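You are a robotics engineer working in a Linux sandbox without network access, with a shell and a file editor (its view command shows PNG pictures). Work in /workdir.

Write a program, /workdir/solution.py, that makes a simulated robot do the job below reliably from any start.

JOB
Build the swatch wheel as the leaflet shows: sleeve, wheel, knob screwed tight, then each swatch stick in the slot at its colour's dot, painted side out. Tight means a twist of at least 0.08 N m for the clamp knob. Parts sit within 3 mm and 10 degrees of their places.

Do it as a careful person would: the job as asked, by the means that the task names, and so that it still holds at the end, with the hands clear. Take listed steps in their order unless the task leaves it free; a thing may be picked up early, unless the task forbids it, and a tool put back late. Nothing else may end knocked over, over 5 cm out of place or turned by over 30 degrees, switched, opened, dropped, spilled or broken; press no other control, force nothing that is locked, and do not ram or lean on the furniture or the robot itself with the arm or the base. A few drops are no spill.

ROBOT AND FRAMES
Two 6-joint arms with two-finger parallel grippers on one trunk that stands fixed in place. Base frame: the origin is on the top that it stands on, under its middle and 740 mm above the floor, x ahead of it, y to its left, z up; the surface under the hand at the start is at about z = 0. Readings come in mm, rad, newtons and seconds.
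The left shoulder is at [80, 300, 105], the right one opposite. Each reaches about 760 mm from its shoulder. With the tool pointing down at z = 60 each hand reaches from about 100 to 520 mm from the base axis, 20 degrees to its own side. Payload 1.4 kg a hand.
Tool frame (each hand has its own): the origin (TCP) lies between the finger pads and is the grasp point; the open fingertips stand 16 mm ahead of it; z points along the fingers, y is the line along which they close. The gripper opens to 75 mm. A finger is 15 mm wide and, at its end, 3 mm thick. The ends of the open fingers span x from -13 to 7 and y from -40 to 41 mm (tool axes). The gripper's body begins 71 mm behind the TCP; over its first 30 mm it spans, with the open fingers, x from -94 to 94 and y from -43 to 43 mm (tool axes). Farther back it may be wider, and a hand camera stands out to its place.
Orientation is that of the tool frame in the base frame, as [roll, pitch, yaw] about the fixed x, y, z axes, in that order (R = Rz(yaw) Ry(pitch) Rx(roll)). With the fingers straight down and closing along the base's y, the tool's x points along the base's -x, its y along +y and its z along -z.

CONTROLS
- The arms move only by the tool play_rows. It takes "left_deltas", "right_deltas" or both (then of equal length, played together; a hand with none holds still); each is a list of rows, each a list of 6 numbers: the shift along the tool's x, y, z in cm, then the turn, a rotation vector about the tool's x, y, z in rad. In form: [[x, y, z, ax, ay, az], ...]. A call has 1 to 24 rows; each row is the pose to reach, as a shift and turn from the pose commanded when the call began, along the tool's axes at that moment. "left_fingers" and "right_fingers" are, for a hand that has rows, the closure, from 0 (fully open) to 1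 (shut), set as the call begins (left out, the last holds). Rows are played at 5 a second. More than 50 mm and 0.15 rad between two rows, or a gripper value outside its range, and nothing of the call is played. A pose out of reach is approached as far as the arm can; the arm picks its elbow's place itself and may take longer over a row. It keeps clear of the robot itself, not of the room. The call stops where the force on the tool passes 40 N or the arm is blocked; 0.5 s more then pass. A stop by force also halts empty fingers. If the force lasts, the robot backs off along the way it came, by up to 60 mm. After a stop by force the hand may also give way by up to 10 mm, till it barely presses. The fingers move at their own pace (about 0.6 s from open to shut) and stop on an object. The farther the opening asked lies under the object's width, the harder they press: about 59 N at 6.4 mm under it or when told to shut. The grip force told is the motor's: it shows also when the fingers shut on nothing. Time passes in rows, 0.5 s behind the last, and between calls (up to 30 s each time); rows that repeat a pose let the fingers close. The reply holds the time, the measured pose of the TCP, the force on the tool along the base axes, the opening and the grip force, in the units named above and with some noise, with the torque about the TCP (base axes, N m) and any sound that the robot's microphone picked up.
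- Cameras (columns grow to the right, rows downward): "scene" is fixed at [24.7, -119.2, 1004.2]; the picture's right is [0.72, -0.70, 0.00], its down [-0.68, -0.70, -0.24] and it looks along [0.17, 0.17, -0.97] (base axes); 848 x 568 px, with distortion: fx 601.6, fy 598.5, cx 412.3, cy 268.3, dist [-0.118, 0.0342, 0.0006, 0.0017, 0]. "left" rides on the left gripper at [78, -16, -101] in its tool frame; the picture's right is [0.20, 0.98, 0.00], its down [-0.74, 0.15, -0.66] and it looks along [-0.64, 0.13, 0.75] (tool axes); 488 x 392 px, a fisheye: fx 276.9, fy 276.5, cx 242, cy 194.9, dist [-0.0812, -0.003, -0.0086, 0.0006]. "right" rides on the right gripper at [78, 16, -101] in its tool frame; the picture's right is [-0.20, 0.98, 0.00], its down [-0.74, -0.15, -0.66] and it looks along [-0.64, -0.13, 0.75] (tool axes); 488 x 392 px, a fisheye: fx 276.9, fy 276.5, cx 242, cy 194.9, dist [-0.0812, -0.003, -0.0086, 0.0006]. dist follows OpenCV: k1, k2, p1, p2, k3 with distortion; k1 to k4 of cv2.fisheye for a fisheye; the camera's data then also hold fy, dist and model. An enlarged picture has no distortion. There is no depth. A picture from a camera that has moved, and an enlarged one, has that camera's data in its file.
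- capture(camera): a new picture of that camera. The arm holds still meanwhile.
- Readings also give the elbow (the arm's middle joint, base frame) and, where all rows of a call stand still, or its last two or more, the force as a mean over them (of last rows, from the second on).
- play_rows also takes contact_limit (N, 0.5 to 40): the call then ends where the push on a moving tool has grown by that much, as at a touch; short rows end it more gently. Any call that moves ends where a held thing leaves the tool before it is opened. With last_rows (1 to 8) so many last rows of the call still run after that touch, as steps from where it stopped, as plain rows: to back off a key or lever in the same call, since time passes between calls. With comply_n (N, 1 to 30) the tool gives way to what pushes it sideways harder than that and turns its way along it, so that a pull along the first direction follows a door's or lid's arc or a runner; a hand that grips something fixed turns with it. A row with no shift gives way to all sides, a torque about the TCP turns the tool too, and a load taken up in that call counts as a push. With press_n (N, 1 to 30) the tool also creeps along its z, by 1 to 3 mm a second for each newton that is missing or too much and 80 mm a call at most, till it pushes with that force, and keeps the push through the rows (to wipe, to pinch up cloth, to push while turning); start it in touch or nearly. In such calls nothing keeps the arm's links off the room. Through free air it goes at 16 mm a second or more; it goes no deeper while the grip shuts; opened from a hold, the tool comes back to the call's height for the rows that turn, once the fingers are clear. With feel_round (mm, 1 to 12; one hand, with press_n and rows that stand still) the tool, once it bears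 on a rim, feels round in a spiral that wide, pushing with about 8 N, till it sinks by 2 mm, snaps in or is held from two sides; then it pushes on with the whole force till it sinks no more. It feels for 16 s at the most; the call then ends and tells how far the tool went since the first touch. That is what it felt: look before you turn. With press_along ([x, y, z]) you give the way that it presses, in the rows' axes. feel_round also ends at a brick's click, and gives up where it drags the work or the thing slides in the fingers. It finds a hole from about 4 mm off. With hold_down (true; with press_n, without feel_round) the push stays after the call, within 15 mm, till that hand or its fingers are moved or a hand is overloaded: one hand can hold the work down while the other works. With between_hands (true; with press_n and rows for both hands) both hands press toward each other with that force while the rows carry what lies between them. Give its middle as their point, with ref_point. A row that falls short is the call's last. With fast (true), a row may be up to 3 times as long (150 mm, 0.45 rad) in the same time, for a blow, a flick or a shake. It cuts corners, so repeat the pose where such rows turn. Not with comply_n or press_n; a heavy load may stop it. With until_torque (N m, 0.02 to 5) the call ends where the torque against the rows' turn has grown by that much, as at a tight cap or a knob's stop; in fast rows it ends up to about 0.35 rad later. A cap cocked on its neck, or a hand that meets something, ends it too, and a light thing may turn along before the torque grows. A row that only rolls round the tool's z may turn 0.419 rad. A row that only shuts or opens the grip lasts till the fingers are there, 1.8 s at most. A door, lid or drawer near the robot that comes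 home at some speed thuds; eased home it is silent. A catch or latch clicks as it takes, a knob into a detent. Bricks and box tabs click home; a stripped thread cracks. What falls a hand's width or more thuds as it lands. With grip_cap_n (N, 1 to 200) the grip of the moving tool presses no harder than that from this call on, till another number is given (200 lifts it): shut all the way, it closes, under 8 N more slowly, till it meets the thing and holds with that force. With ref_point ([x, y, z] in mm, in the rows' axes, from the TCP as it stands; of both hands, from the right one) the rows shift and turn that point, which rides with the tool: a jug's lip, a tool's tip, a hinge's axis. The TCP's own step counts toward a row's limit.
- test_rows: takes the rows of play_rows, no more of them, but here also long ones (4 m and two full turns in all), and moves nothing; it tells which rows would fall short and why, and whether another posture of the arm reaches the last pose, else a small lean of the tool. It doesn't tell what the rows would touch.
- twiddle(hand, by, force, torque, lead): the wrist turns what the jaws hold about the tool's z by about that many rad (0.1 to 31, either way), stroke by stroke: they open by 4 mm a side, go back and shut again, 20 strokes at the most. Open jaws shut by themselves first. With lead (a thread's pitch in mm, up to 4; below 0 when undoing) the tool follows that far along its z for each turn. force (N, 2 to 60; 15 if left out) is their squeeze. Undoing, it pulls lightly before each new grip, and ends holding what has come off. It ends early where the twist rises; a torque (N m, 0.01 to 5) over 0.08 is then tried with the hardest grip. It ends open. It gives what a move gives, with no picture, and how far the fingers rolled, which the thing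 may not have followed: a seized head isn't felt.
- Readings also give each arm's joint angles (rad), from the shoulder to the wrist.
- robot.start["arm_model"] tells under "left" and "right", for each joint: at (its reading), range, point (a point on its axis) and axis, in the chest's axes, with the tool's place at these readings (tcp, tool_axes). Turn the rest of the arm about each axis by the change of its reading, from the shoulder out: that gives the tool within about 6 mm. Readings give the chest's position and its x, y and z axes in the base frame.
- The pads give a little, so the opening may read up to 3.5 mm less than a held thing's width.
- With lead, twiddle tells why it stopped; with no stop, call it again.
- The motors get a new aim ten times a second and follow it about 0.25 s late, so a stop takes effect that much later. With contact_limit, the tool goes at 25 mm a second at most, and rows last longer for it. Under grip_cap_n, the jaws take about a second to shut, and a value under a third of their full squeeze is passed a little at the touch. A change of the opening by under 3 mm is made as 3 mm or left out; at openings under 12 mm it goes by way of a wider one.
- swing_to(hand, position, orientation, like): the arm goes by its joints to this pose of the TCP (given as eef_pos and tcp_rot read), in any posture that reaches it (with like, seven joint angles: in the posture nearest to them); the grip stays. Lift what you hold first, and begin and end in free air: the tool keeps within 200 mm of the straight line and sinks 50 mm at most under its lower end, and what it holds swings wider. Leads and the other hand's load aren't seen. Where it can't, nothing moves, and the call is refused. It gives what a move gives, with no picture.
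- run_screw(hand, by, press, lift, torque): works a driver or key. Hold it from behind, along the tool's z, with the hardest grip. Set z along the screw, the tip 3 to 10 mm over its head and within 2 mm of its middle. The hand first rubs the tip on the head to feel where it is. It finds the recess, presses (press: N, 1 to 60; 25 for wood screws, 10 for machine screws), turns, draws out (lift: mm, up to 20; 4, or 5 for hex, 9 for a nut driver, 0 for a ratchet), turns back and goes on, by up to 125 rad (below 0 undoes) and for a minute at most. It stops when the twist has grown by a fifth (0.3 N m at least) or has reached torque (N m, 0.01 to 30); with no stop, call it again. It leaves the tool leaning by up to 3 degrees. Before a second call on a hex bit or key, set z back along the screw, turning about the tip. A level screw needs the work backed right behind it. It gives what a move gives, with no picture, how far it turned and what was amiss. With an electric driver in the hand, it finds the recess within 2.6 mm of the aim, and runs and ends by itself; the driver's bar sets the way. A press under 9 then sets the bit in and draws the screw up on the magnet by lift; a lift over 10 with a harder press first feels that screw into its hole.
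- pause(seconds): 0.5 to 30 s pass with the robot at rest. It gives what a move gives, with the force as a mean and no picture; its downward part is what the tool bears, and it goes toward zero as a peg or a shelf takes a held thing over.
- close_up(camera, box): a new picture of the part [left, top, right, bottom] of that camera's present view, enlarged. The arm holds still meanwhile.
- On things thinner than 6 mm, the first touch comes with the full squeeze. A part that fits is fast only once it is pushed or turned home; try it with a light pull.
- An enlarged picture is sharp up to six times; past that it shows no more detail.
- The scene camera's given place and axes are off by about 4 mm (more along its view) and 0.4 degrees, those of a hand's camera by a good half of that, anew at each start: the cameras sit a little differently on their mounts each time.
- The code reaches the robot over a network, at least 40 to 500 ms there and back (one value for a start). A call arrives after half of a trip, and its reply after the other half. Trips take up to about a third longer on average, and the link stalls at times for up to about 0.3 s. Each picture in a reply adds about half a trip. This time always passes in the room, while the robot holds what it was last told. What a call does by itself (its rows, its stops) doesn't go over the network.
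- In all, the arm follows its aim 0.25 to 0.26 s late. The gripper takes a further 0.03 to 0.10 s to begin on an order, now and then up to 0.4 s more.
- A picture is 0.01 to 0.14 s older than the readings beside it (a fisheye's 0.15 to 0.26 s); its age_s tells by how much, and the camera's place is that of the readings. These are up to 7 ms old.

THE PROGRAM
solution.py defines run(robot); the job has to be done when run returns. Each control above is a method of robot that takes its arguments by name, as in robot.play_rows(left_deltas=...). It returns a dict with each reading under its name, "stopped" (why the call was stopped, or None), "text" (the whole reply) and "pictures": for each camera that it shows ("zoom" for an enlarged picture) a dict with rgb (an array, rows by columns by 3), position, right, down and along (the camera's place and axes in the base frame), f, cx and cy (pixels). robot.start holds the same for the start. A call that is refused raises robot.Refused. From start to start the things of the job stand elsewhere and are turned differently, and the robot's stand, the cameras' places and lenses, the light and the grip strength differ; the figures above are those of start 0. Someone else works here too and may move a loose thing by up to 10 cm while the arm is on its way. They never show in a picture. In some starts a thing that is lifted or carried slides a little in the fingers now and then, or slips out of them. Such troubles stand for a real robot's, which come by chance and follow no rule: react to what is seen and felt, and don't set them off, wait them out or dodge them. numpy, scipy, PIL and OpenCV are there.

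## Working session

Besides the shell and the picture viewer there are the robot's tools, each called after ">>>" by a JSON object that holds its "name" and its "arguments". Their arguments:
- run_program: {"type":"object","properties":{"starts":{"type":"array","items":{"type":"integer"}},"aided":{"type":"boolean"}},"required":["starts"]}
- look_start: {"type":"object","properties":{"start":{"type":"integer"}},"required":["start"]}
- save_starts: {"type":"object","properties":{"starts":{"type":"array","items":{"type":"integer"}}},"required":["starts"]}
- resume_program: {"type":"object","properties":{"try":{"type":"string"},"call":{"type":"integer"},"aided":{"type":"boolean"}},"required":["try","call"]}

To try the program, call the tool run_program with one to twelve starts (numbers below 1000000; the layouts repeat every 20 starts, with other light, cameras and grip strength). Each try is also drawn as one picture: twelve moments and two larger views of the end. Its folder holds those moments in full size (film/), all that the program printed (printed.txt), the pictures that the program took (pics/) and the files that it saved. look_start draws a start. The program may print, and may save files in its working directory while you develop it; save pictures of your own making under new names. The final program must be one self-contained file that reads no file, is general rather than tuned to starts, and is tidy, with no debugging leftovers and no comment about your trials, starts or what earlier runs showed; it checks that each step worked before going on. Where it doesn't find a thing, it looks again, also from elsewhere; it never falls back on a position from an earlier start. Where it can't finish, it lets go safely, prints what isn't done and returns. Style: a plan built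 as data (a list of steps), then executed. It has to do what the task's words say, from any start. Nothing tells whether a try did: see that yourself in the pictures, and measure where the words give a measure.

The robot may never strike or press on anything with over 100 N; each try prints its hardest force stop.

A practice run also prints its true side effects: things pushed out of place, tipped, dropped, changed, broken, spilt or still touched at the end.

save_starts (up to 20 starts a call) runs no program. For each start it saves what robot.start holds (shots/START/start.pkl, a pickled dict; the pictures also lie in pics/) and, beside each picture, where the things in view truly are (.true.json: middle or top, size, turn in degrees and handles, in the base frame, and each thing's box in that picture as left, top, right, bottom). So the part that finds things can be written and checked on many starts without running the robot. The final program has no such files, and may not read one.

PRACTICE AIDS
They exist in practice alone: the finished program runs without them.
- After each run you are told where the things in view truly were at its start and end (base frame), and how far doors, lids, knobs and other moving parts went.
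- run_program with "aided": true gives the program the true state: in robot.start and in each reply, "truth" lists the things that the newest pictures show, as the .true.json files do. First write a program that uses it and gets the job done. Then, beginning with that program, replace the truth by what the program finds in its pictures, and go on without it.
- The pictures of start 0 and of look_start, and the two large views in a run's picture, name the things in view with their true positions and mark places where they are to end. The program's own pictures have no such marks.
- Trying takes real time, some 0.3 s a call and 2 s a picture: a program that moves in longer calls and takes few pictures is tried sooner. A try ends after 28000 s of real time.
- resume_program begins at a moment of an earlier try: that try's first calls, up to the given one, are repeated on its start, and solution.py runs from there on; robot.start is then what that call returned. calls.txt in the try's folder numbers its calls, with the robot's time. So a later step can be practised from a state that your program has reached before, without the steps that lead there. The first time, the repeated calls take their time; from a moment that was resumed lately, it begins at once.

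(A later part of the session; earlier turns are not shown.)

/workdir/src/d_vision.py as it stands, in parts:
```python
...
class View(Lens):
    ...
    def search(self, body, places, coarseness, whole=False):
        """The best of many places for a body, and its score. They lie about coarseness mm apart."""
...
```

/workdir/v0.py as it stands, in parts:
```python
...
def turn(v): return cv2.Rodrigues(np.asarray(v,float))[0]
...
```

View /workdir/tmp/m31.png

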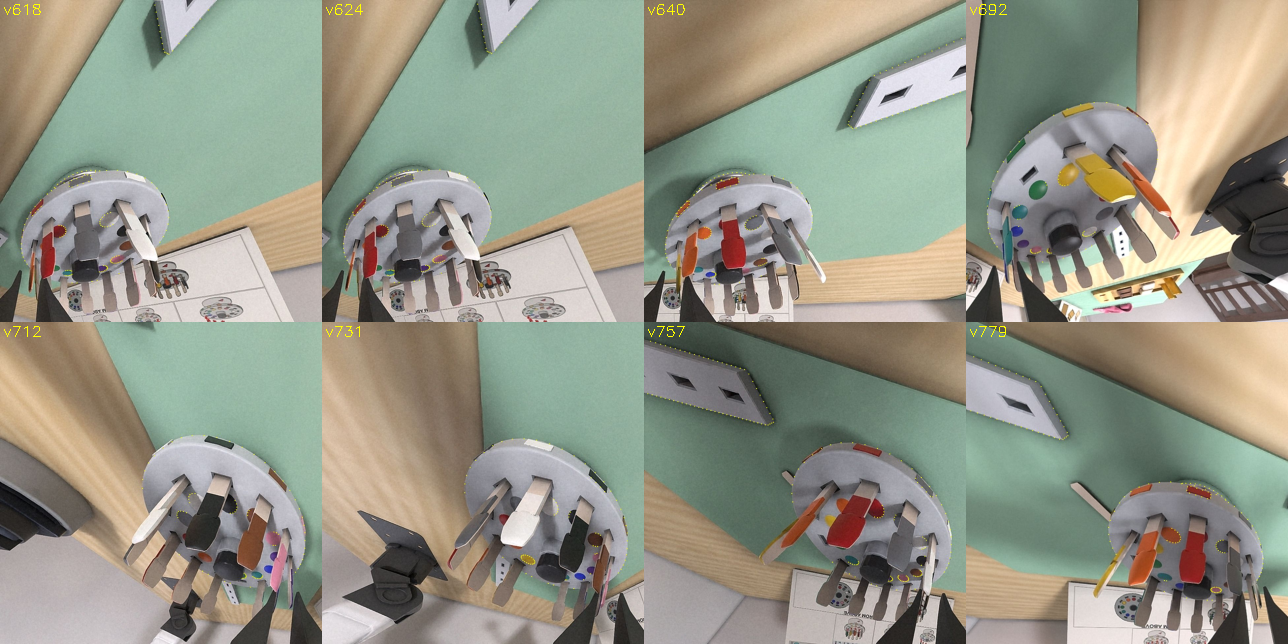

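```bash
cd /workdir && cat > tmp/desc.py <<'E'
import re,glob,numpy as np
C="red orange yellow green teal blue purple pink brown black white grey".split()
nums=lambda s:[float(x) for x in re.findall(r'-?\d+\.?\d*',s)]
rows=[]
for f in sorted(glob.glob('runs/01[78]_*/log.txt')+glob.glob('runs/02[0-8]_*/log.txt')):
    L=open(f).read().split('\n')
    for i,l in enumerate(L):
        m=re.search(r'PLAN grip (\w+) (\w)\w+ open 22',l)
        if not m: continue
        P=[];pics=0;fail=False;hover=None
        for k in L[i+1:i+60]:
            if ' PIC ' in k: pics+=1
            if pics==1 and 'FAIL '+m[1] in k: fail=True
            if f' {m[2]} play_' in k:
                p=nums(k.split('[')[1].split(']')[0]); F=nums(k.split(' F [')[1].split(']')[0]); w=float(k.split(' w ')[1].split()[0])
                if pics==0: hover=p
                elif w<10: break
                else: P.append(p+F)
        if not P or hover is None: continue
        P=np.array(P); yaw=np.radians(P[-1,5]); y=np.array([np.sin(yaw),-np.cos(yaw)])
        rows.append((f[5:17],l.split()[0],m[1],fail,float((np.array(hover[:2])-P[-1,:2])@y),P[0,2]-P[-1,2],P[:,8].max(),len(P)))
a=np.array([r[3:] for r in rows],float); print(len(a),'fail at hover',a[:,0].mean().round(2))
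print('hover miss across',np.percentile(np.abs(a[:,1]),[50,90,99,100]).round(1))
print('Fz',np.percentile(a[:,3],[50,90,99,100]).round(1),'z short',np.percentile(a[:,2],[50,90,99,100]).round(1))
for r in rows:
    if r[6]>7 or r[5]>7 or abs(r[4])>9: print(*r[:4],np.round(r[4:],1))
E
python3 tmp/desc.py
```

```text
509 fail at hover 0.19
hover miss across [  1.8   5.  173.1 177. ]
Fz [ 1.2  1.9  2.8 31.8] z short [0.1 2.3 5.1 8.9]
017_start36/ 492 yellow True [-12.7   3.2  31.8   6. ]
017_start36/ 532 red True [ 2.8  2.2 15.   7. ]
017_start36/ 538 red True [ 1.6  1.1 14.6  4. ]
021_start43/ 610 red False [-172.6    8.9    1.4    3. ]
021_start43/ 612 red False [-177.   -28.8    1.4    4. ]
021_start43/ 614 red False [-175.3  -27.6    1.4    6. ]
021_start43/ 616 red False [-173.2    8.8    1.4    7. ]
021_start43/ 620 red False [-174.4  -28.     1.4   10. ]
021_start43/ 622 red False [-173.2    7.6    1.4   11. ]
021_start43/ 624 red False [-176.1  -28.3    1.4   12. ]
```

```bash
cd /workdir && for s in 211 213; do echo $s; awk '{print $1,$4}' runs/029_start$s/calls.txt | grep -n swing | awk '$1+0>190' | tr '\n' ' '; echo; done; ls runs/029_start211/pics | grep png | sed -n '58,80p' | tr '\n' ' '
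```

```text
211
230:230 swing_to 232:232 swing_to 533:533 swing_to 535:535 swing_to 
213
227:227 swing_to 229:229 swing_to 
269_zoom.png 270_zoom.png 278_zoom.png 279_zoom.png 282_zoom.png 283_zoom.png 293_zoom.png 294_zoom.png 298_zoom.png 301_zoom.png 308_zoom.png 309_zoom.png 312_zoom.png 313_zoom.png 322_zoom.png 323_zoom.png 326_zoom.png 329_zoom.png 338_zoom.png 339_zoom.png 341_zoom.png 342_zoom.png 350_zoom.png 
```

```bash
cd /workdir && md5sum solution.py bak/solution_final_a.py && wc -l solution.py && ls
```

```text
ef0ba904adc2337f95f05e9588fe9302  solution.py
ef0ba904adc2337f95f05e9588fe9302  bak/solution_final_a.py
1943 solution.py
an1.py
an2.py
an3.py
an4.py
ba.py
baf.py
bak
build.sh
cal1.pkl
cal1.py
cal2.py
cal3.py
cal4.py
dev.py
ed.py
ex1.py
ex2.py
ex3.py
ex4.py
ex5.py
explore_base.py
feas.py
inj.py
kin0.py
mkres.py
mock.py
mont.py
off.py
pics
pl1.py
rep1.py
res.py
runs
shots
solution.py
src
st1.py
start0
t1.py
t2.py
t3.py
tmp
tr.py
v0.py
view
vt.py
```

>>> {"name": "run_program", "arguments": {"starts": [217,218,219,220,221,222]}}

```text
start 217: the program ran to its end; ended at 1083 s after 582 calls; force stops 0; side effects: none; picture: runs/032_start217/film.png
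truly, at the start (base frame, mm): spacer sleeve middle [440.0, -106.0, 33.0], turned -155.0 degrees; slotted wheel middle [354.0, 218.0, 25.0], turned -147.0 degrees; red swatch stick middle [227.0, 152.0, 45.0], turned -90.0 degrees; orange swatch stick middle [227.0, -160.0, 45.0], turned -90.0 degrees; yellow swatch stick middle [227.0, 288.0, 45.0], turned -90.0 degrees; green swatch stick middle [227.0, -228.0, 45.0], turned -90.0 degrees; teal swatch stick middle [227.0, 220.0, 45.0], turned -90.0 degrees; blue swatch stick middle [227.0, -92.0, 45.0], turned -90.0 degrees; purple swatch stick middle [227.0, -262.0, 45.0], turned -90.0 degrees; pink swatch stick middle [227.0, 322.0, 45.0], turned -90.0 degrees; brown swatch stick middle [227.0, -194.0, 45.0], turned -90.0 degrees; black swatch stick middle [227.0, 254.0, 45.0], turned -90.0 degrees; white swatch stick middle [227.0, -126.0, 45.0], turned -90.0 degrees; grey swatch stick middle [227.0, 186.0, 45.0], turned -90.0 degrees; clamp knob middle [381.0, -223.0, 17.0], turned -50.0 degrees; green parts board middle [330.0, 30.0, 10.0], turned -90.0 degrees
truly, at the end (base frame, mm): spacer sleeve middle [295.0, 30.0, 47.0], turned -126.0 degrees; slotted wheel middle [295.0, 30.0, 89.0], turned -90.0 degrees; red swatch stick middle [232.0, 29.0, 112.0], turned -91.0 degrees; orange swatch stick middle [239.0, -3.0, 112.0], turned -60.0 degrees; yellow swatch stick middle [266.0, -22.0, 112.0], turned -30.0 degrees; green swatch stick middle [296.0, -35.0, 112.0], turned 0.0 degrees; teal swatch stick middle [325.0, -21.0, 112.0], turned 30.0 degrees; blue swatch stick middle [347.0, 1.0, 112.0], turned 60.0 degrees; purple swatch stick middle [360.0, 30.0, 112.0], turned 90.0 degrees; pink swatch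 stick middle [351.0, 63.0, 112.0], turned 120.0 degrees; brown swatch stick middle [328.0, 86.0, 112.0], turned 150.0 degrees; black swatch stick middle [295.0, 90.0, 112.0], turned -180.0 degrees; white swatch stick middle [265.0, 82.0, 112.0], turned -150.0 degrees; grey swatch stick middle [238.0, 62.0, 112.0], turned -120.0 degrees; clamp knob middle [295.0, 30.0, 114.0], turned -19.0 degrees; swatch wheel foot middle [295.0, 30.0, 63.0], turned -90.0 degrees
The swatch wheel is built.

start 218: the program ran to its end; ended at 939 s after 569 calls; force stops 0; side effects: none; picture: runs/032_start218/film.png
truly, at the start (base frame, mm): spacer sleeve middle [392.0, -96.0, 33.0], turned -155.0 degrees; slotted wheel middle [365.0, 235.0, 25.0], turned -70.0 degrees; red swatch stick middle [227.0, 152.0, 45.0], turned -90.0 degrees; orange swatch stick middle [227.0, -160.0, 45.0], turned -90.0 degrees; yellow swatch stick middle [227.0, 288.0, 45.0], turned -90.0 degrees; green swatch stick middle [227.0, -228.0, 45.0], turned -90.0 degrees; teal swatch stick middle [227.0, 220.0, 45.0], turned -90.0 degrees; blue swatch stick middle [227.0, -92.0, 45.0], turned -90.0 degrees; purple swatch stick middle [227.0, -262.0, 45.0], turned -90.0 degrees; pink swatch stick middle [227.0, 322.0, 45.0], turned -90.0 degrees; brown swatch stick middle [227.0, -194.0, 45.0], turned -90.0 degrees; black swatch stick middle [227.0, 254.0, 45.0], turned -90.0 degrees; white swatch stick middle [227.0, -126.0, 45.0], turned -90.0 degrees; grey swatch stick middle [227.0, 186.0, 45.0], turned -90.0 degrees; clamp knob middle [334.0, -218.0, 17.0], turned -174.0 degrees; swatch wheel leaflet middle [585.0, 67.0, 133.0], turned -89.0 degrees
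truly, at the end (base frame, mm): spacer sleeve middle [294.0, 30.0, 47.0], turned -170.0 degrees; slotted wheel middle [295.0, 30.0, 89.0], turned -90.0 degrees; red swatch stick middle [233.0, 30.0, 112.0], turned -93.0 degrees; orange swatch stick middle [243.0, 1.0, 112.0], turned -60.0 degrees; yellow swatch stick middle [262.0, -26.0, 112.0], turned -31.0 degrees; green swatch stick middle [295.0, -29.0, 112.0], turned 0.0 degrees; teal swatch stick middle [324.0, -22.0, 112.0], turned 30.0 degrees; blue swatch stick middle [346.0, 0.0, 112.0], turned 60.0 degrees; purple swatch stick middle [354.0, 30.0, 112.0], turned 90.0 degrees; pink swatch stick middle [347.0, 59.0, 112.0], turned 120.0 degrees; brown swatch stick middle [325.0, 82.0, 112.0], turned 150.0 degrees; black swatch stick middle [295.0, 95.0, 112.0], turned 180.0 degrees; white swatch stick middle [265.0, 83.0, 112.0], turned -149.0 degrees; grey swatch stick middle [239.0, 63.0, 112.0], turned -120.0 degrees; clamp knob middle [295.0, 30.0, 114.0], turned -143.0 degrees; swatch wheel foot middle [295.0, 30.0, 63.0], turned -90.0 degrees
The swatch wheel is built.

start 219: the program ran to its end; ended at 1069 s after 568 calls; force stops 0; side effects: none; picture: runs/032_start219/film.png
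truly, at the start (base frame, mm): spacer sleeve middle [416.0, -112.0, 33.0], turned 24.0 degrees; slotted wheel middle [344.0, 213.0, 25.0], turned 179.0 degrees; red swatch stick middle [227.0, 152.0, 45.0], turned -90.0 degrees; orange swatch stick middle [227.0, -160.0, 45.0], turned -90.0 degrees; yellow swatch stick middle [227.0, 288.0, 45.0], turned -90.0 degrees; green swatch stick middle [227.0, -228.0, 45.0], turned -90.0 degrees; teal swatch stick middle [227.0, 220.0, 45.0], turned -90.0 degrees; blue swatch stick middle [227.0, -92.0, 45.0], turned -90.0 degrees; purple swatch stick middle [227.0, -262.0, 45.0], turned -90.0 degrees; pink swatch stick middle [227.0, 322.0, 45.0], turned -90.0 degrees; brown swatch stick middle [227.0, -194.0, 45.0], turned -90.0 degrees; black swatch stick middle [227.0, 254.0, 45.0], turned -90.0 degrees; white swatch stick middle [227.0, -126.0, 45.0], turned -90.0 degrees; grey swatch stick middle [227.0, 186.0, 45.0], turned -90.0 degrees; clamp knob middle [360.0, -205.0, 17.0], turned -90.0 degrees; green parts board middle [330.0, 30.0, 10.0], turned -90.0 degrees
truly, at the end (base frame, mm): spacer sleeve middle [294.0, 30.0, 47.0], turned 40.0 degrees; slotted wheel middle [295.0, 30.0, 89.0], turned -89.0 degrees; red swatch stick middle [232.0, 30.0, 112.0], turned -90.0 degrees; orange swatch stick middle [244.0, 0.0, 112.0], turned -60.0 degrees; yellow swatch stick middle [263.0, -27.0, 112.0], turned -29.0 degrees; green swatch stick middle [295.0, -29.0, 112.0], turned 1.0 degrees; teal swatch stick middle [325.0, -21.0, 112.0], turned 31.0 degrees; blue swatch stick middle [347.0, 1.0, 112.0], turned 61.0 degrees; purple swatch stick middle [360.0, 31.0, 112.0], turned 91.0 degrees; pink swatch stick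 middle [351.0, 63.0, 112.0], turned 120.0 degrees; brown swatch stick middle [324.0, 82.0, 112.0], turned 150.0 degrees; black swatch stick middle [295.0, 95.0, 112.0], turned -180.0 degrees; white swatch stick middle [264.0, 81.0, 112.0], turned -150.0 degrees; grey swatch stick middle [238.0, 62.0, 112.0], turned -119.0 degrees; clamp knob middle [295.0, 30.0, 114.0], turned -89.0 degrees; swatch wheel foot middle [295.0, 30.0, 63.0], turned -90.0 degrees
The swatch wheel is built.

start 220: the program ran to its end; ended at 936 s after 582 calls; force stops 0; side effects: none; picture: runs/032_start220/film.png
truly, at the start (base frame, mm): spacer sleeve middle [328.0, -103.0, 33.0], turned 95.0 degrees; slotted wheel middle [390.0, 219.0, 25.0], turned -2.0 degrees; red swatch stick middle [227.0, 152.0, 45.0], turned -90.0 degrees; orange swatch stick middle [227.0, -160.0, 45.0], turned -90.0 degrees; yellow swatch stick middle [227.0, 288.0, 45.0], turned -90.0 degrees; green swatch stick middle [227.0, -228.0, 45.0], turned -90.0 degrees; teal swatch stick middle [227.0, 220.0, 45.0], turned -90.0 degrees; blue swatch stick middle [227.0, -92.0, 45.0], turned -90.0 degrees; purple swatch stick middle [227.0, -262.0, 45.0], turned -90.0 degrees; pink swatch stick middle [227.0, 322.0, 45.0], turned -90.0 degrees; brown swatch stick middle [227.0, -194.0, 45.0], turned -90.0 degrees; black swatch stick middle [227.0, 254.0, 45.0], turned -90.0 degrees; white swatch stick middle [227.0, -126.0, 45.0], turned -90.0 degrees; grey swatch stick middle [227.0, 186.0, 45.0], turned -90.0 degrees; clamp knob middle [327.0, -239.0, 17.0], turned 43.0 degrees; green parts board middle [330.0, 30.0, 10.0], turned -90.0 degrees
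truly, at the end (base frame, mm): spacer sleeve middle [294.0, 30.0, 47.0], turned 66.0 degrees; slotted wheel middle [295.0, 30.0, 89.0], turned -91.0 degrees; red swatch stick middle [233.0, 31.0, 112.0], turned -92.0 degrees; orange swatch stick middle [240.0, 0.0, 112.0], turned -60.0 degrees; yellow swatch stick middle [261.0, -25.0, 112.0], turned -31.0 degrees; green swatch stick middle [293.0, -35.0, 112.0], turned -1.0 degrees; teal swatch stick middle [324.0, -22.0, 112.0], turned 29.0 degrees; blue swatch stick middle [346.0, 0.0, 112.0], turned 59.0 degrees; purple swatch stick middle [354.0, 29.0, 112.0], turned 89.0 degrees; pink swatch stick middle [352.0, 62.0, 112.0], turned 119.0 degrees; brown swatch stick middle [326.0, 81.0, 112.0], turned 149.0 degrees; black swatch stick middle [296.0, 90.0, 112.0], turned 179.0 degrees; white swatch stick middle [266.0, 82.0, 112.0], turned -151.0 degrees; grey swatch stick middle [244.0, 61.0, 112.0], turned -121.0 degrees; clamp knob middle [295.0, 30.0, 114.0], turned 44.0 degrees; swatch wheel foot middle [295.0, 30.0, 63.0], turned -90.0 degrees
The swatch wheel is built.

start 221: the program ran to its end; ended at 911 s after 572 calls; force stops 0; side effects: none; picture: runs/032_start221/film.png
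truly, at the start (base frame, mm): spacer sleeve middle [423.0, -146.0, 33.0], turned -19.0 degrees; slotted wheel middle [349.0, 250.0, 25.0], turned 141.0 degrees; red swatch stick middle [227.0, 152.0, 45.0], turned -90.0 degrees; orange swatch stick middle [227.0, -160.0, 45.0], turned -90.0 degrees; yellow swatch stick middle [227.0, 288.0, 45.0], turned -90.0 degrees; green swatch stick middle [227.0, -228.0, 45.0], turned -90.0 degrees; teal swatch stick middle [227.0, 220.0, 45.0], turned -90.0 degrees; purple swatch stick middle [227.0, -262.0, 45.0], turned -90.0 degrees; pink swatch stick middle [227.0, 322.0, 45.0], turned -90.0 degrees; brown swatch stick middle [227.0, -194.0, 45.0], turned -90.0 degrees; black swatch stick middle [227.0, 254.0, 45.0], turned -90.0 degrees; white swatch stick middle [227.0, -126.0, 45.0], turned -90.0 degrees; grey swatch stick middle [227.0, 186.0, 45.0], turned -90.0 degrees; clamp knob middle [342.0, -209.0, 17.0], turned 142.0 degrees; green parts board middle [330.0, 30.0, 10.0], turned -90.0 degrees; swatch wheel foot middle [295.0, 30.0, 63.0], turned -90.0 degrees
truly, at the end (base frame, mm): spacer sleeve middle [295.0, 30.0, 47.0], turned 26.0 degrees; slotted wheel middle [295.0, 30.0, 89.0], turned -92.0 degrees; red swatch stick middle [234.0, 32.0, 112.0], turned -93.0 degrees; orange swatch stick middle [238.0, -1.0, 112.0], turned -62.0 degrees; yellow swatch stick middle [264.0, -21.0, 112.0], turned -32.0 degrees; green swatch stick middle [293.0, -32.0, 112.0], turned -4.0 degrees; teal swatch stick middle [323.0, -22.0, 112.0], turned 28.0 degrees; blue swatch stick middle [345.0, -1.0, 112.0], turned 58.0 degrees; purple swatch stick middle [360.0, 28.0, 112.0], turned 88.0 degrees; pink swatch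 stick middle [352.0, 61.0, 112.0], turned 118.0 degrees; brown swatch stick middle [327.0, 82.0, 112.0], turned 150.0 degrees; black swatch stick middle [296.0, 95.0, 112.0], turned 178.0 degrees; white swatch stick middle [264.0, 86.0, 112.0], turned -151.0 degrees; grey swatch stick middle [239.0, 64.0, 112.0], turned -122.0 degrees; clamp knob middle [295.0, 30.0, 114.0], turned 154.0 degrees; swatch wheel foot middle [295.0, 30.0, 63.0], turned -90.0 degrees
The swatch wheel is built.

start 222: the program ran to its end; ended at 939 s after 584 calls; force stops 0; side effects: none; picture: runs/032_start222/film.png
truly, at the start (base frame, mm): spacer sleeve middle [410.0, -119.0, 33.0], turned 124.0 degrees; slotted wheel middle [365.0, 235.0, 25.0], turned -70.0 degrees; orange swatch stick middle [227.0, -160.0, 45.0], turned -90.0 degrees; yellow swatch stick middle [227.0, 288.0, 45.0], turned -90.0 degrees; green swatch stick middle [227.0, -228.0, 45.0], turned -90.0 degrees; teal swatch stick middle [227.0, 220.0, 45.0], turned -90.0 degrees; blue swatch stick middle [227.0, -92.0, 45.0], turned -90.0 degrees; purple swatch stick middle [227.0, -262.0, 45.0], turned -90.0 degrees; pink swatch stick middle [227.0, 322.0, 45.0], turned -90.0 degrees; brown swatch stick middle [227.0, -194.0, 45.0], turned -90.0 degrees; black swatch stick middle [227.0, 254.0, 45.0], turned -90.0 degrees; white swatch stick middle [227.0, -126.0, 45.0], turned -90.0 degrees; grey swatch stick middle [227.0, 186.0, 45.0], turned -90.0 degrees; clamp knob middle [345.0, -246.0, 17.0], turned -97.0 degrees; swatch wheel leaflet middle [607.0, 88.0, 133.0], turned -86.0 degrees; green parts board middle [330.0, 30.0, 10.0], turned -90.0 degrees
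truly, at the end (base frame, mm): spacer sleeve middle [295.0, 30.0, 47.0], turned 127.0 degrees; slotted wheel middle [295.0, 30.0, 89.0], turned -90.0 degrees; red swatch stick middle [233.0, 30.0, 112.0], turned -93.0 degrees; orange swatch stick middle [242.0, 0.0, 112.0], turned -60.0 degrees; yellow swatch stick middle [262.0, -25.0, 112.0], turned -30.0 degrees; green swatch stick middle [295.0, -35.0, 112.0], turned 0.0 degrees; teal swatch stick middle [325.0, -21.0, 112.0], turned 30.0 degrees; blue swatch stick middle [351.0, -2.0, 112.0], turned 60.0 degrees; purple swatch stick middle [355.0, 30.0, 112.0], turned 90.0 degrees; pink swatch stick middle [352.0, 62.0, 112.0], turned 120.0 degrees; brown swatch stick middle [325.0, 82.0, 112.0], turned 150.0 degrees; black swatch stick middle [295.0, 90.0, 112.0], turned 180.0 degrees; white swatch stick middle [263.0, 87.0, 112.0], turned -150.0 degrees; grey swatch stick middle [244.0, 60.0, 112.0], turned -120.0 degrees; clamp knob middle [295.0, 30.0, 114.0], turned -87.0 degrees; swatch wheel foot middle [295.0, 30.0, 63.0], turned -90.0 degrees
The swatch wheel is built.
```

```bash
cd /workdir && md5sum solution.py && for d in runs/029_start21* runs/032_start2*; do echo "== $d"; cat $d/printed.txt; done; ls runs/032_start217 runs/032_start217/film
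```

```text
ef0ba904adc2337f95f05e9588fe9302  solution.py
== runs/029_start211
fit purple: the purple does not show in the hand
fit orange: the orange does not show in the hand
The swatch wheel is built.
== runs/029_start212
The swatch wheel is built.
== runs/029_start213
fit purple: the purple has slid in the fingers
The swatch wheel is built.
== runs/029_start214
The swatch wheel is built.
== runs/029_start215
The swatch wheel is built.
== runs/029_start216
fit wheel: the wheel does not show in the hand
fit wheel: the wheel does not show in the hand
fit wheel: the wheel does not show in the hand
fit wheel: the wheel does not show in the hand
The swatch wheel is built.
== runs/032_start217
The swatch wheel is built.
== runs/032_start218
The swatch wheel is built.
== runs/032_start219
The swatch wheel is built.
== runs/032_start220
The swatch wheel is built.
== runs/032_start221
The swatch wheel is built.
== runs/032_start222
The swatch wheel is built.
runs/032_start217:
calls.txt
film
film.png
pics
printed.txt
solution.py

runs/032_start217/film:
00_0s.png
01_45s.png
02_82s.png
03_121s.png
04_168s.png
05_250s.png
06_356s.png
07_495s.png
08_679s.png
09_793s.png
10_930s.png
11_1083s.png
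```

View /workdir/runs/032_start221/film.png

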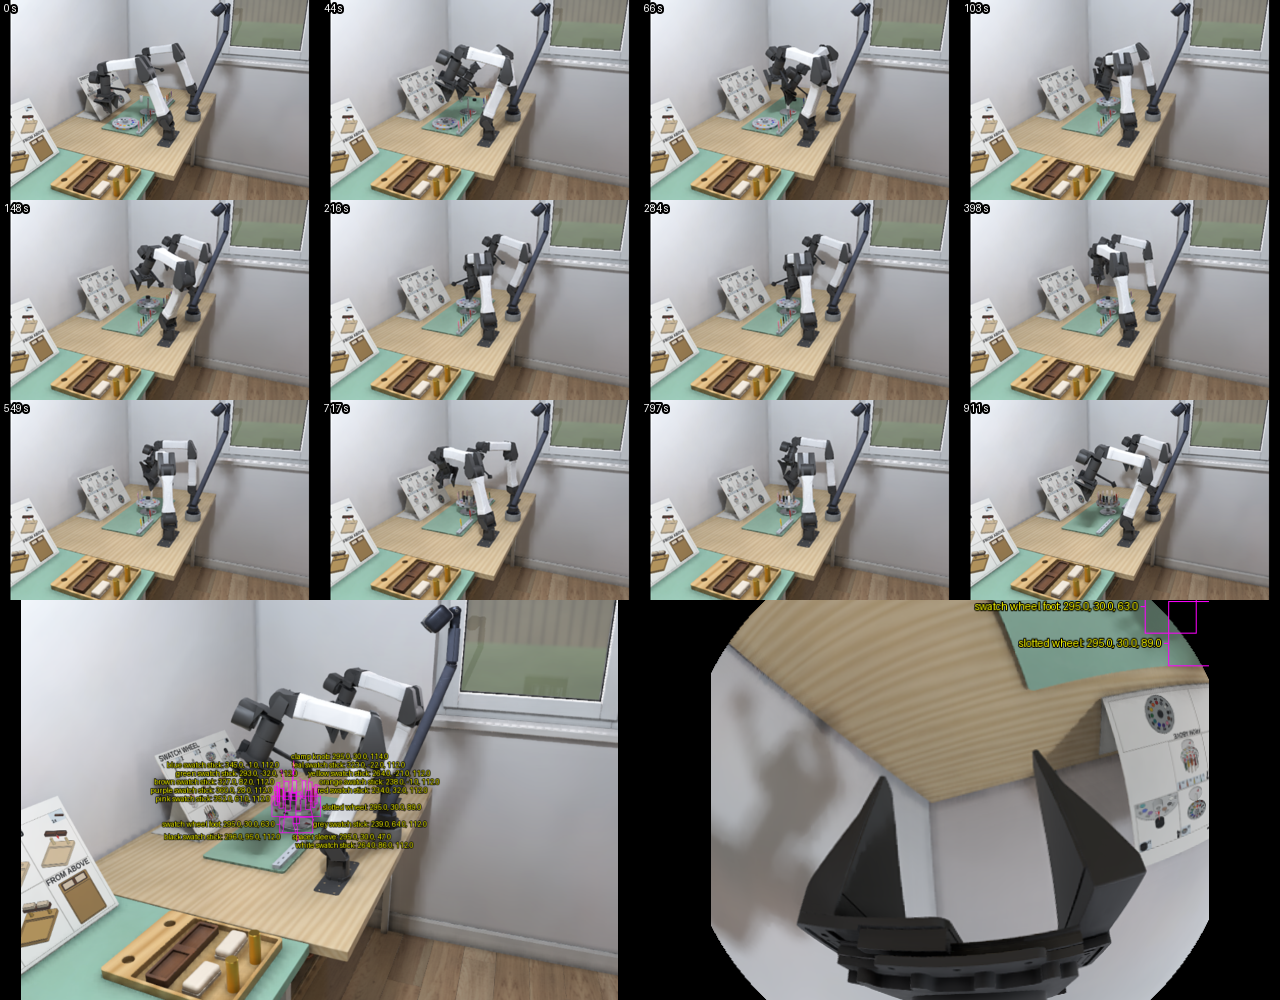

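```bash
cd /workdir && cat > tmp/judge032.py <<'EOF'
import numpy as np
names="red orange yellow green teal blue purple pink brown black white grey".split()
T={
217:(-90,[(232,29,-91),(239,-3,-60),(266,-22,-30),(296,-35,0),(325,-21,30),(347,1,60),(360,30,90),(351,63,120),(328,86,150),(295,90,-180),(265,82,-150),(238,62,-120)]),
218:(-90,[(233,30,-93),(243,1,-60),(262,-26,-31),(295,-29,0),(324,-22,30),(346,0,60),(354,30,90),(347,59,120),(325,82,150),(295,95,180),(265,83,-149),(239,63,-120)]),
219:(-89,[(232,30,-90),(244,0,-60),(263,-27,-29),(295,-29,1),(325,-21,31),(347,1,61),(360,31,91),(351,63,120),(324,82,150),(295,95,-180),(264,81,-150),(238,62,-119)]),
220:(-91,[(233,31,-92),(240,0,-60),(261,-25,-31),(293,-35,-1),(324,-22,29),(346,0,59),(354,29,89),(352,62,119),(326,81,149),(296,90,179),(266,82,-151),(244,61,-121)]),
221:(-92,[(234,32,-93),(238,-1,-62),(264,-21,-32),(293,-32,-4),(323,-22,28),(345,-1,58),(360,28,88),(352,61,118),(327,82,150),(296,95,178),(264,86,-151),(239,64,-122)]),
222:(-90,[(233,30,-93),(242,0,-60),(262,-25,-30),(295,-35,0),(325,-21,30),(351,-2,60),(355,30,90),(352,62,120),(325,82,150),(295,90,180),(263,87,-150),(244,60,-120)]),
}
for s,(w,st) in T.items():
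    off=[];turn=[]
    for i,(x,y,a) in enumerate(st):
        b=np.radians(w-90+30*i)
        off.append(np.hypot(x-295-62.3*np.cos(b),y-30-62.3*np.sin(b)))
        turn.append((a-(w+30*i)+180)%360-180)
    print(s,np.round(off,1),'worst turn',max(map(abs,turn)))
EOF
python3 tmp/judge032.py; f=$(ls shots/*/pics/*scene*.true.json 2>/dev/null | head -1); echo $f; head -c 700 $f; echo; tail -n 6 runs/032_start221/calls.txt | cut -c1-200; ls runs/032_start221/pics | tail -n 8; cat build.sh; ls runs | tail -n 30
```

```text
217 [1.2 2.8 2.9 2.9 3.2 2.9 2.7 2.8 2.8 2.3 2.3 3.2] worst turn 1
218 [0.3 2.9 2.8 3.3 2.9 3.2 3.3 2.9 2.3 2.7 1.5 2.8] worst turn 3
219 [1.3 3.2 3.1 3.5 3.2 2.8 2.7 2.8 2.8 2.9 2.6 3.1] worst turn 1
220 [0.3 0.6 2.5 2.9 2.8 3.2 3.3 3.1 2.6 2.3 2.8 2.6] worst turn 1
221 [1.3 2.7 2.7 0.3 3.3 3.5 2.7 2.7 1.3 3.  2.  3.3] worst turn 2
222 [0.3 1.5 2.1 2.7 3.2 2.2 2.3 3.2 2.3 2.3 3.2 3.2] worst turn 3
shots/0/pics/000_scene.true.json
{"time_s": 0.0, "things": [{"name": "spacer sleeve", "centre": [328.0, -103.0, 33.0], "size": [20.0, 20.0, 50.0], "yaw": 95.0, "tilt": 0, "foot_top_z": [8.0, 58.0], "box": [534, 267, 553, 287]}, {"name": "slotted wheel", "centre": [390.0, 219.0, 25.0], "size": [152.0, 152.0, 33.0], "yaw": -2.0, "tilt": 0, "foot_top_z": [8.0, 41.0], "box": [389, 91, 478, 172]}, {"name": "red swatch stick", "centre": [227.0, 152.0, 45.0], "size": [16.0, 4.0, 74.0], "yaw": -90.0, "tilt": 2, "foot_top_z": [8.0, 82.0], "box": [389, 199, 397, 218]}, {"name": "orange swatch stick", "centre": [227.0, -160.0, 45.0], "size": [16.0, 4.0, 74.0], "yaw": -90.0, "tilt": 2, "foot_top_z": [8.0, 82.0], "box": [521, 336, 536, 
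567 900.9 s play_rows
568 901.0 s close_up
569 904.8 s play_rows
570 907.8 s play_rows
571 907.9 s close_up
572 911.1 s play_rows
617_zoom.json
617_zoom.png
618_zoom.json
618_zoom.png
621_zoom.json
621_zoom.png
624_zoom.json
624_zoom.png
#!/bin/bash
# build.sh [extra.py]: dev build;  build.sh final: clean build
cd /workdir
if [ "$1" = final ]; then cat src/*.py | cat -s > /dev/null; python3 - <<'PY'
import glob,re
s=''.join(open(f).read() for f in sorted(glob.glob('src/*.py')))
s=re.sub(r'\n{4,}','\n\n\n',s).rstrip()+'\n'
open('solution.py','w').write(s)
PY
else cat src/*.py $1 dev.py > solution.py; fi
python3 -c "import ast;ast.parse(open('solution.py').read())"; wc -l solution.py
025_start106
025_start107
025_start108
026_start200
026_start201
026_start202
026_start203
026_start204
026_start205
027_start201
028_start201
028_start206
028_start207
028_start208
028_start209
028_start210
029_start211
029_start212
029_start213
029_start214
029_start215
029_start216
030_start209
031_start209
032_start217
032_start218
032_start219
032_start220
032_start221
032_start222
```

```bash
cd /workdir && cat >> tmp/judge032.py <<'EOF'
print('smallest worst-case offset that the rounding allows, per try; and the mean radial offset of leaning sticks')
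rad=[]
for s,(w,st) in T.items():
    P=np.array([(x,y) for x,y,_ in st],float);best=9
    for cx in np.arange(-.5,.51,.1):
      for cy in np.arange(-.5,.51,.1):
        for dw in np.arange(-.5,.51,.1):
            b=np.radians(w+dw-90+30*np.arange(12))
            S=np.c_[295+cx+62.3*np.cos(b),30+cy+62.3*np.sin(b)]
            d=np.maximum(np.abs(P-S)-.5,0)
            best=min(best,np.hypot(*d.T).max())
    r=np.hypot(P[:,0]-295,P[:,1]-30)-62.3
    rad+=list(r[np.abs(r)>2])
    print(s,round(best,2))
rad=np.array(rad);print('out',rad[rad>0].mean().round(2),rad[rad>0].std().round(2),(rad>0).sum(),'in',rad[rad<0].mean().round(2),rad[rad<0].std().round(2),(rad<0).sum(),'(rounding alone gives a spread of 0.29)')
EOF
python3 tmp/judge032.py | tail -n 8
python3 - <<'EOF'
import glob
from PIL import Image, ImageDraw
W=Image.new('RGB',(1500,800))
for k,s in enumerate(range(217,223)):
    f=sorted(glob.glob(f'/workdir/runs/032_start{s}/pics/*_zoom.png'))[-1]
    im=Image.open(f).convert('RGB');im.thumbnail((500,400))
    ImageDraw.Draw(im).text((4,4),str(s),fill=(255,255,0))
    W.paste(im,(500*(k%3),400*(k//3)))
W.save('/workdir/tmp/ends032.png')
EOF
grep -nE "open\(|pickle|truth|imwrite|\.save\(|TODO|debug" solution.py; head -n 30 solution.py
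```

```text
smallest worst-case offset that the rounding allows, per try; and the mean radial offset of leaning sticks
217 2.32
218 2.3
219 2.55
220 2.51
221 2.43
222 2.41
out 2.77 0.23 26 in -2.82 0.36 33 (rounding alone gives a spread of 0.29)
"""Builds the swatch wheel: sleeve, wheel, knob screwed tight, then the twelve swatch sticks.

The hand cameras fit models of the parts to the edges in their pictures. One Kalman filter turns
these fits into the places of the parts and into the errors of both arms and cameras. Lengths are
in mm, angles in rad, poses are 4 x 4 matrices, and a twist is a shift followed by a turn.
"""
from collections import namedtuple
from contextlib import suppress
from itertools import accumulate

import cv2
import numpy as np
from numpy.linalg import inv, norm
from scipy.optimize import linear_sum_assignment
from scipy.spatial import ConvexHull
from scipy.spatial.transform import Rotation

DEG = np.pi / 180
X, Z = np.eye(3)[::2]


class Setback(Exception):
    """A step has not worked."""


class Stop(Setback):
    """The robot has ended a move early."""


# ---------------------------------------------------------------------------------------- geometry
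```

View /workdir/tmp/ends032.png

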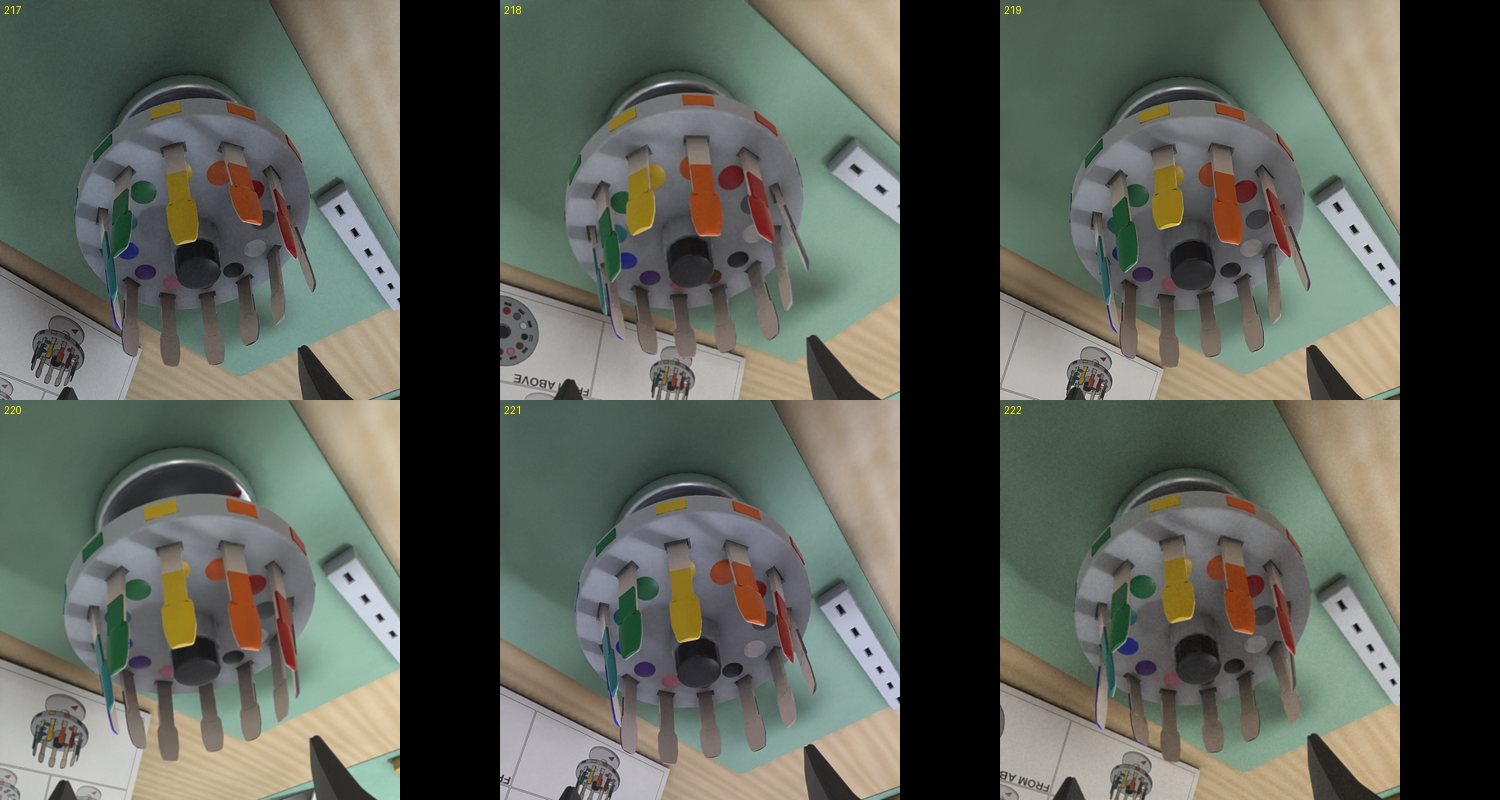

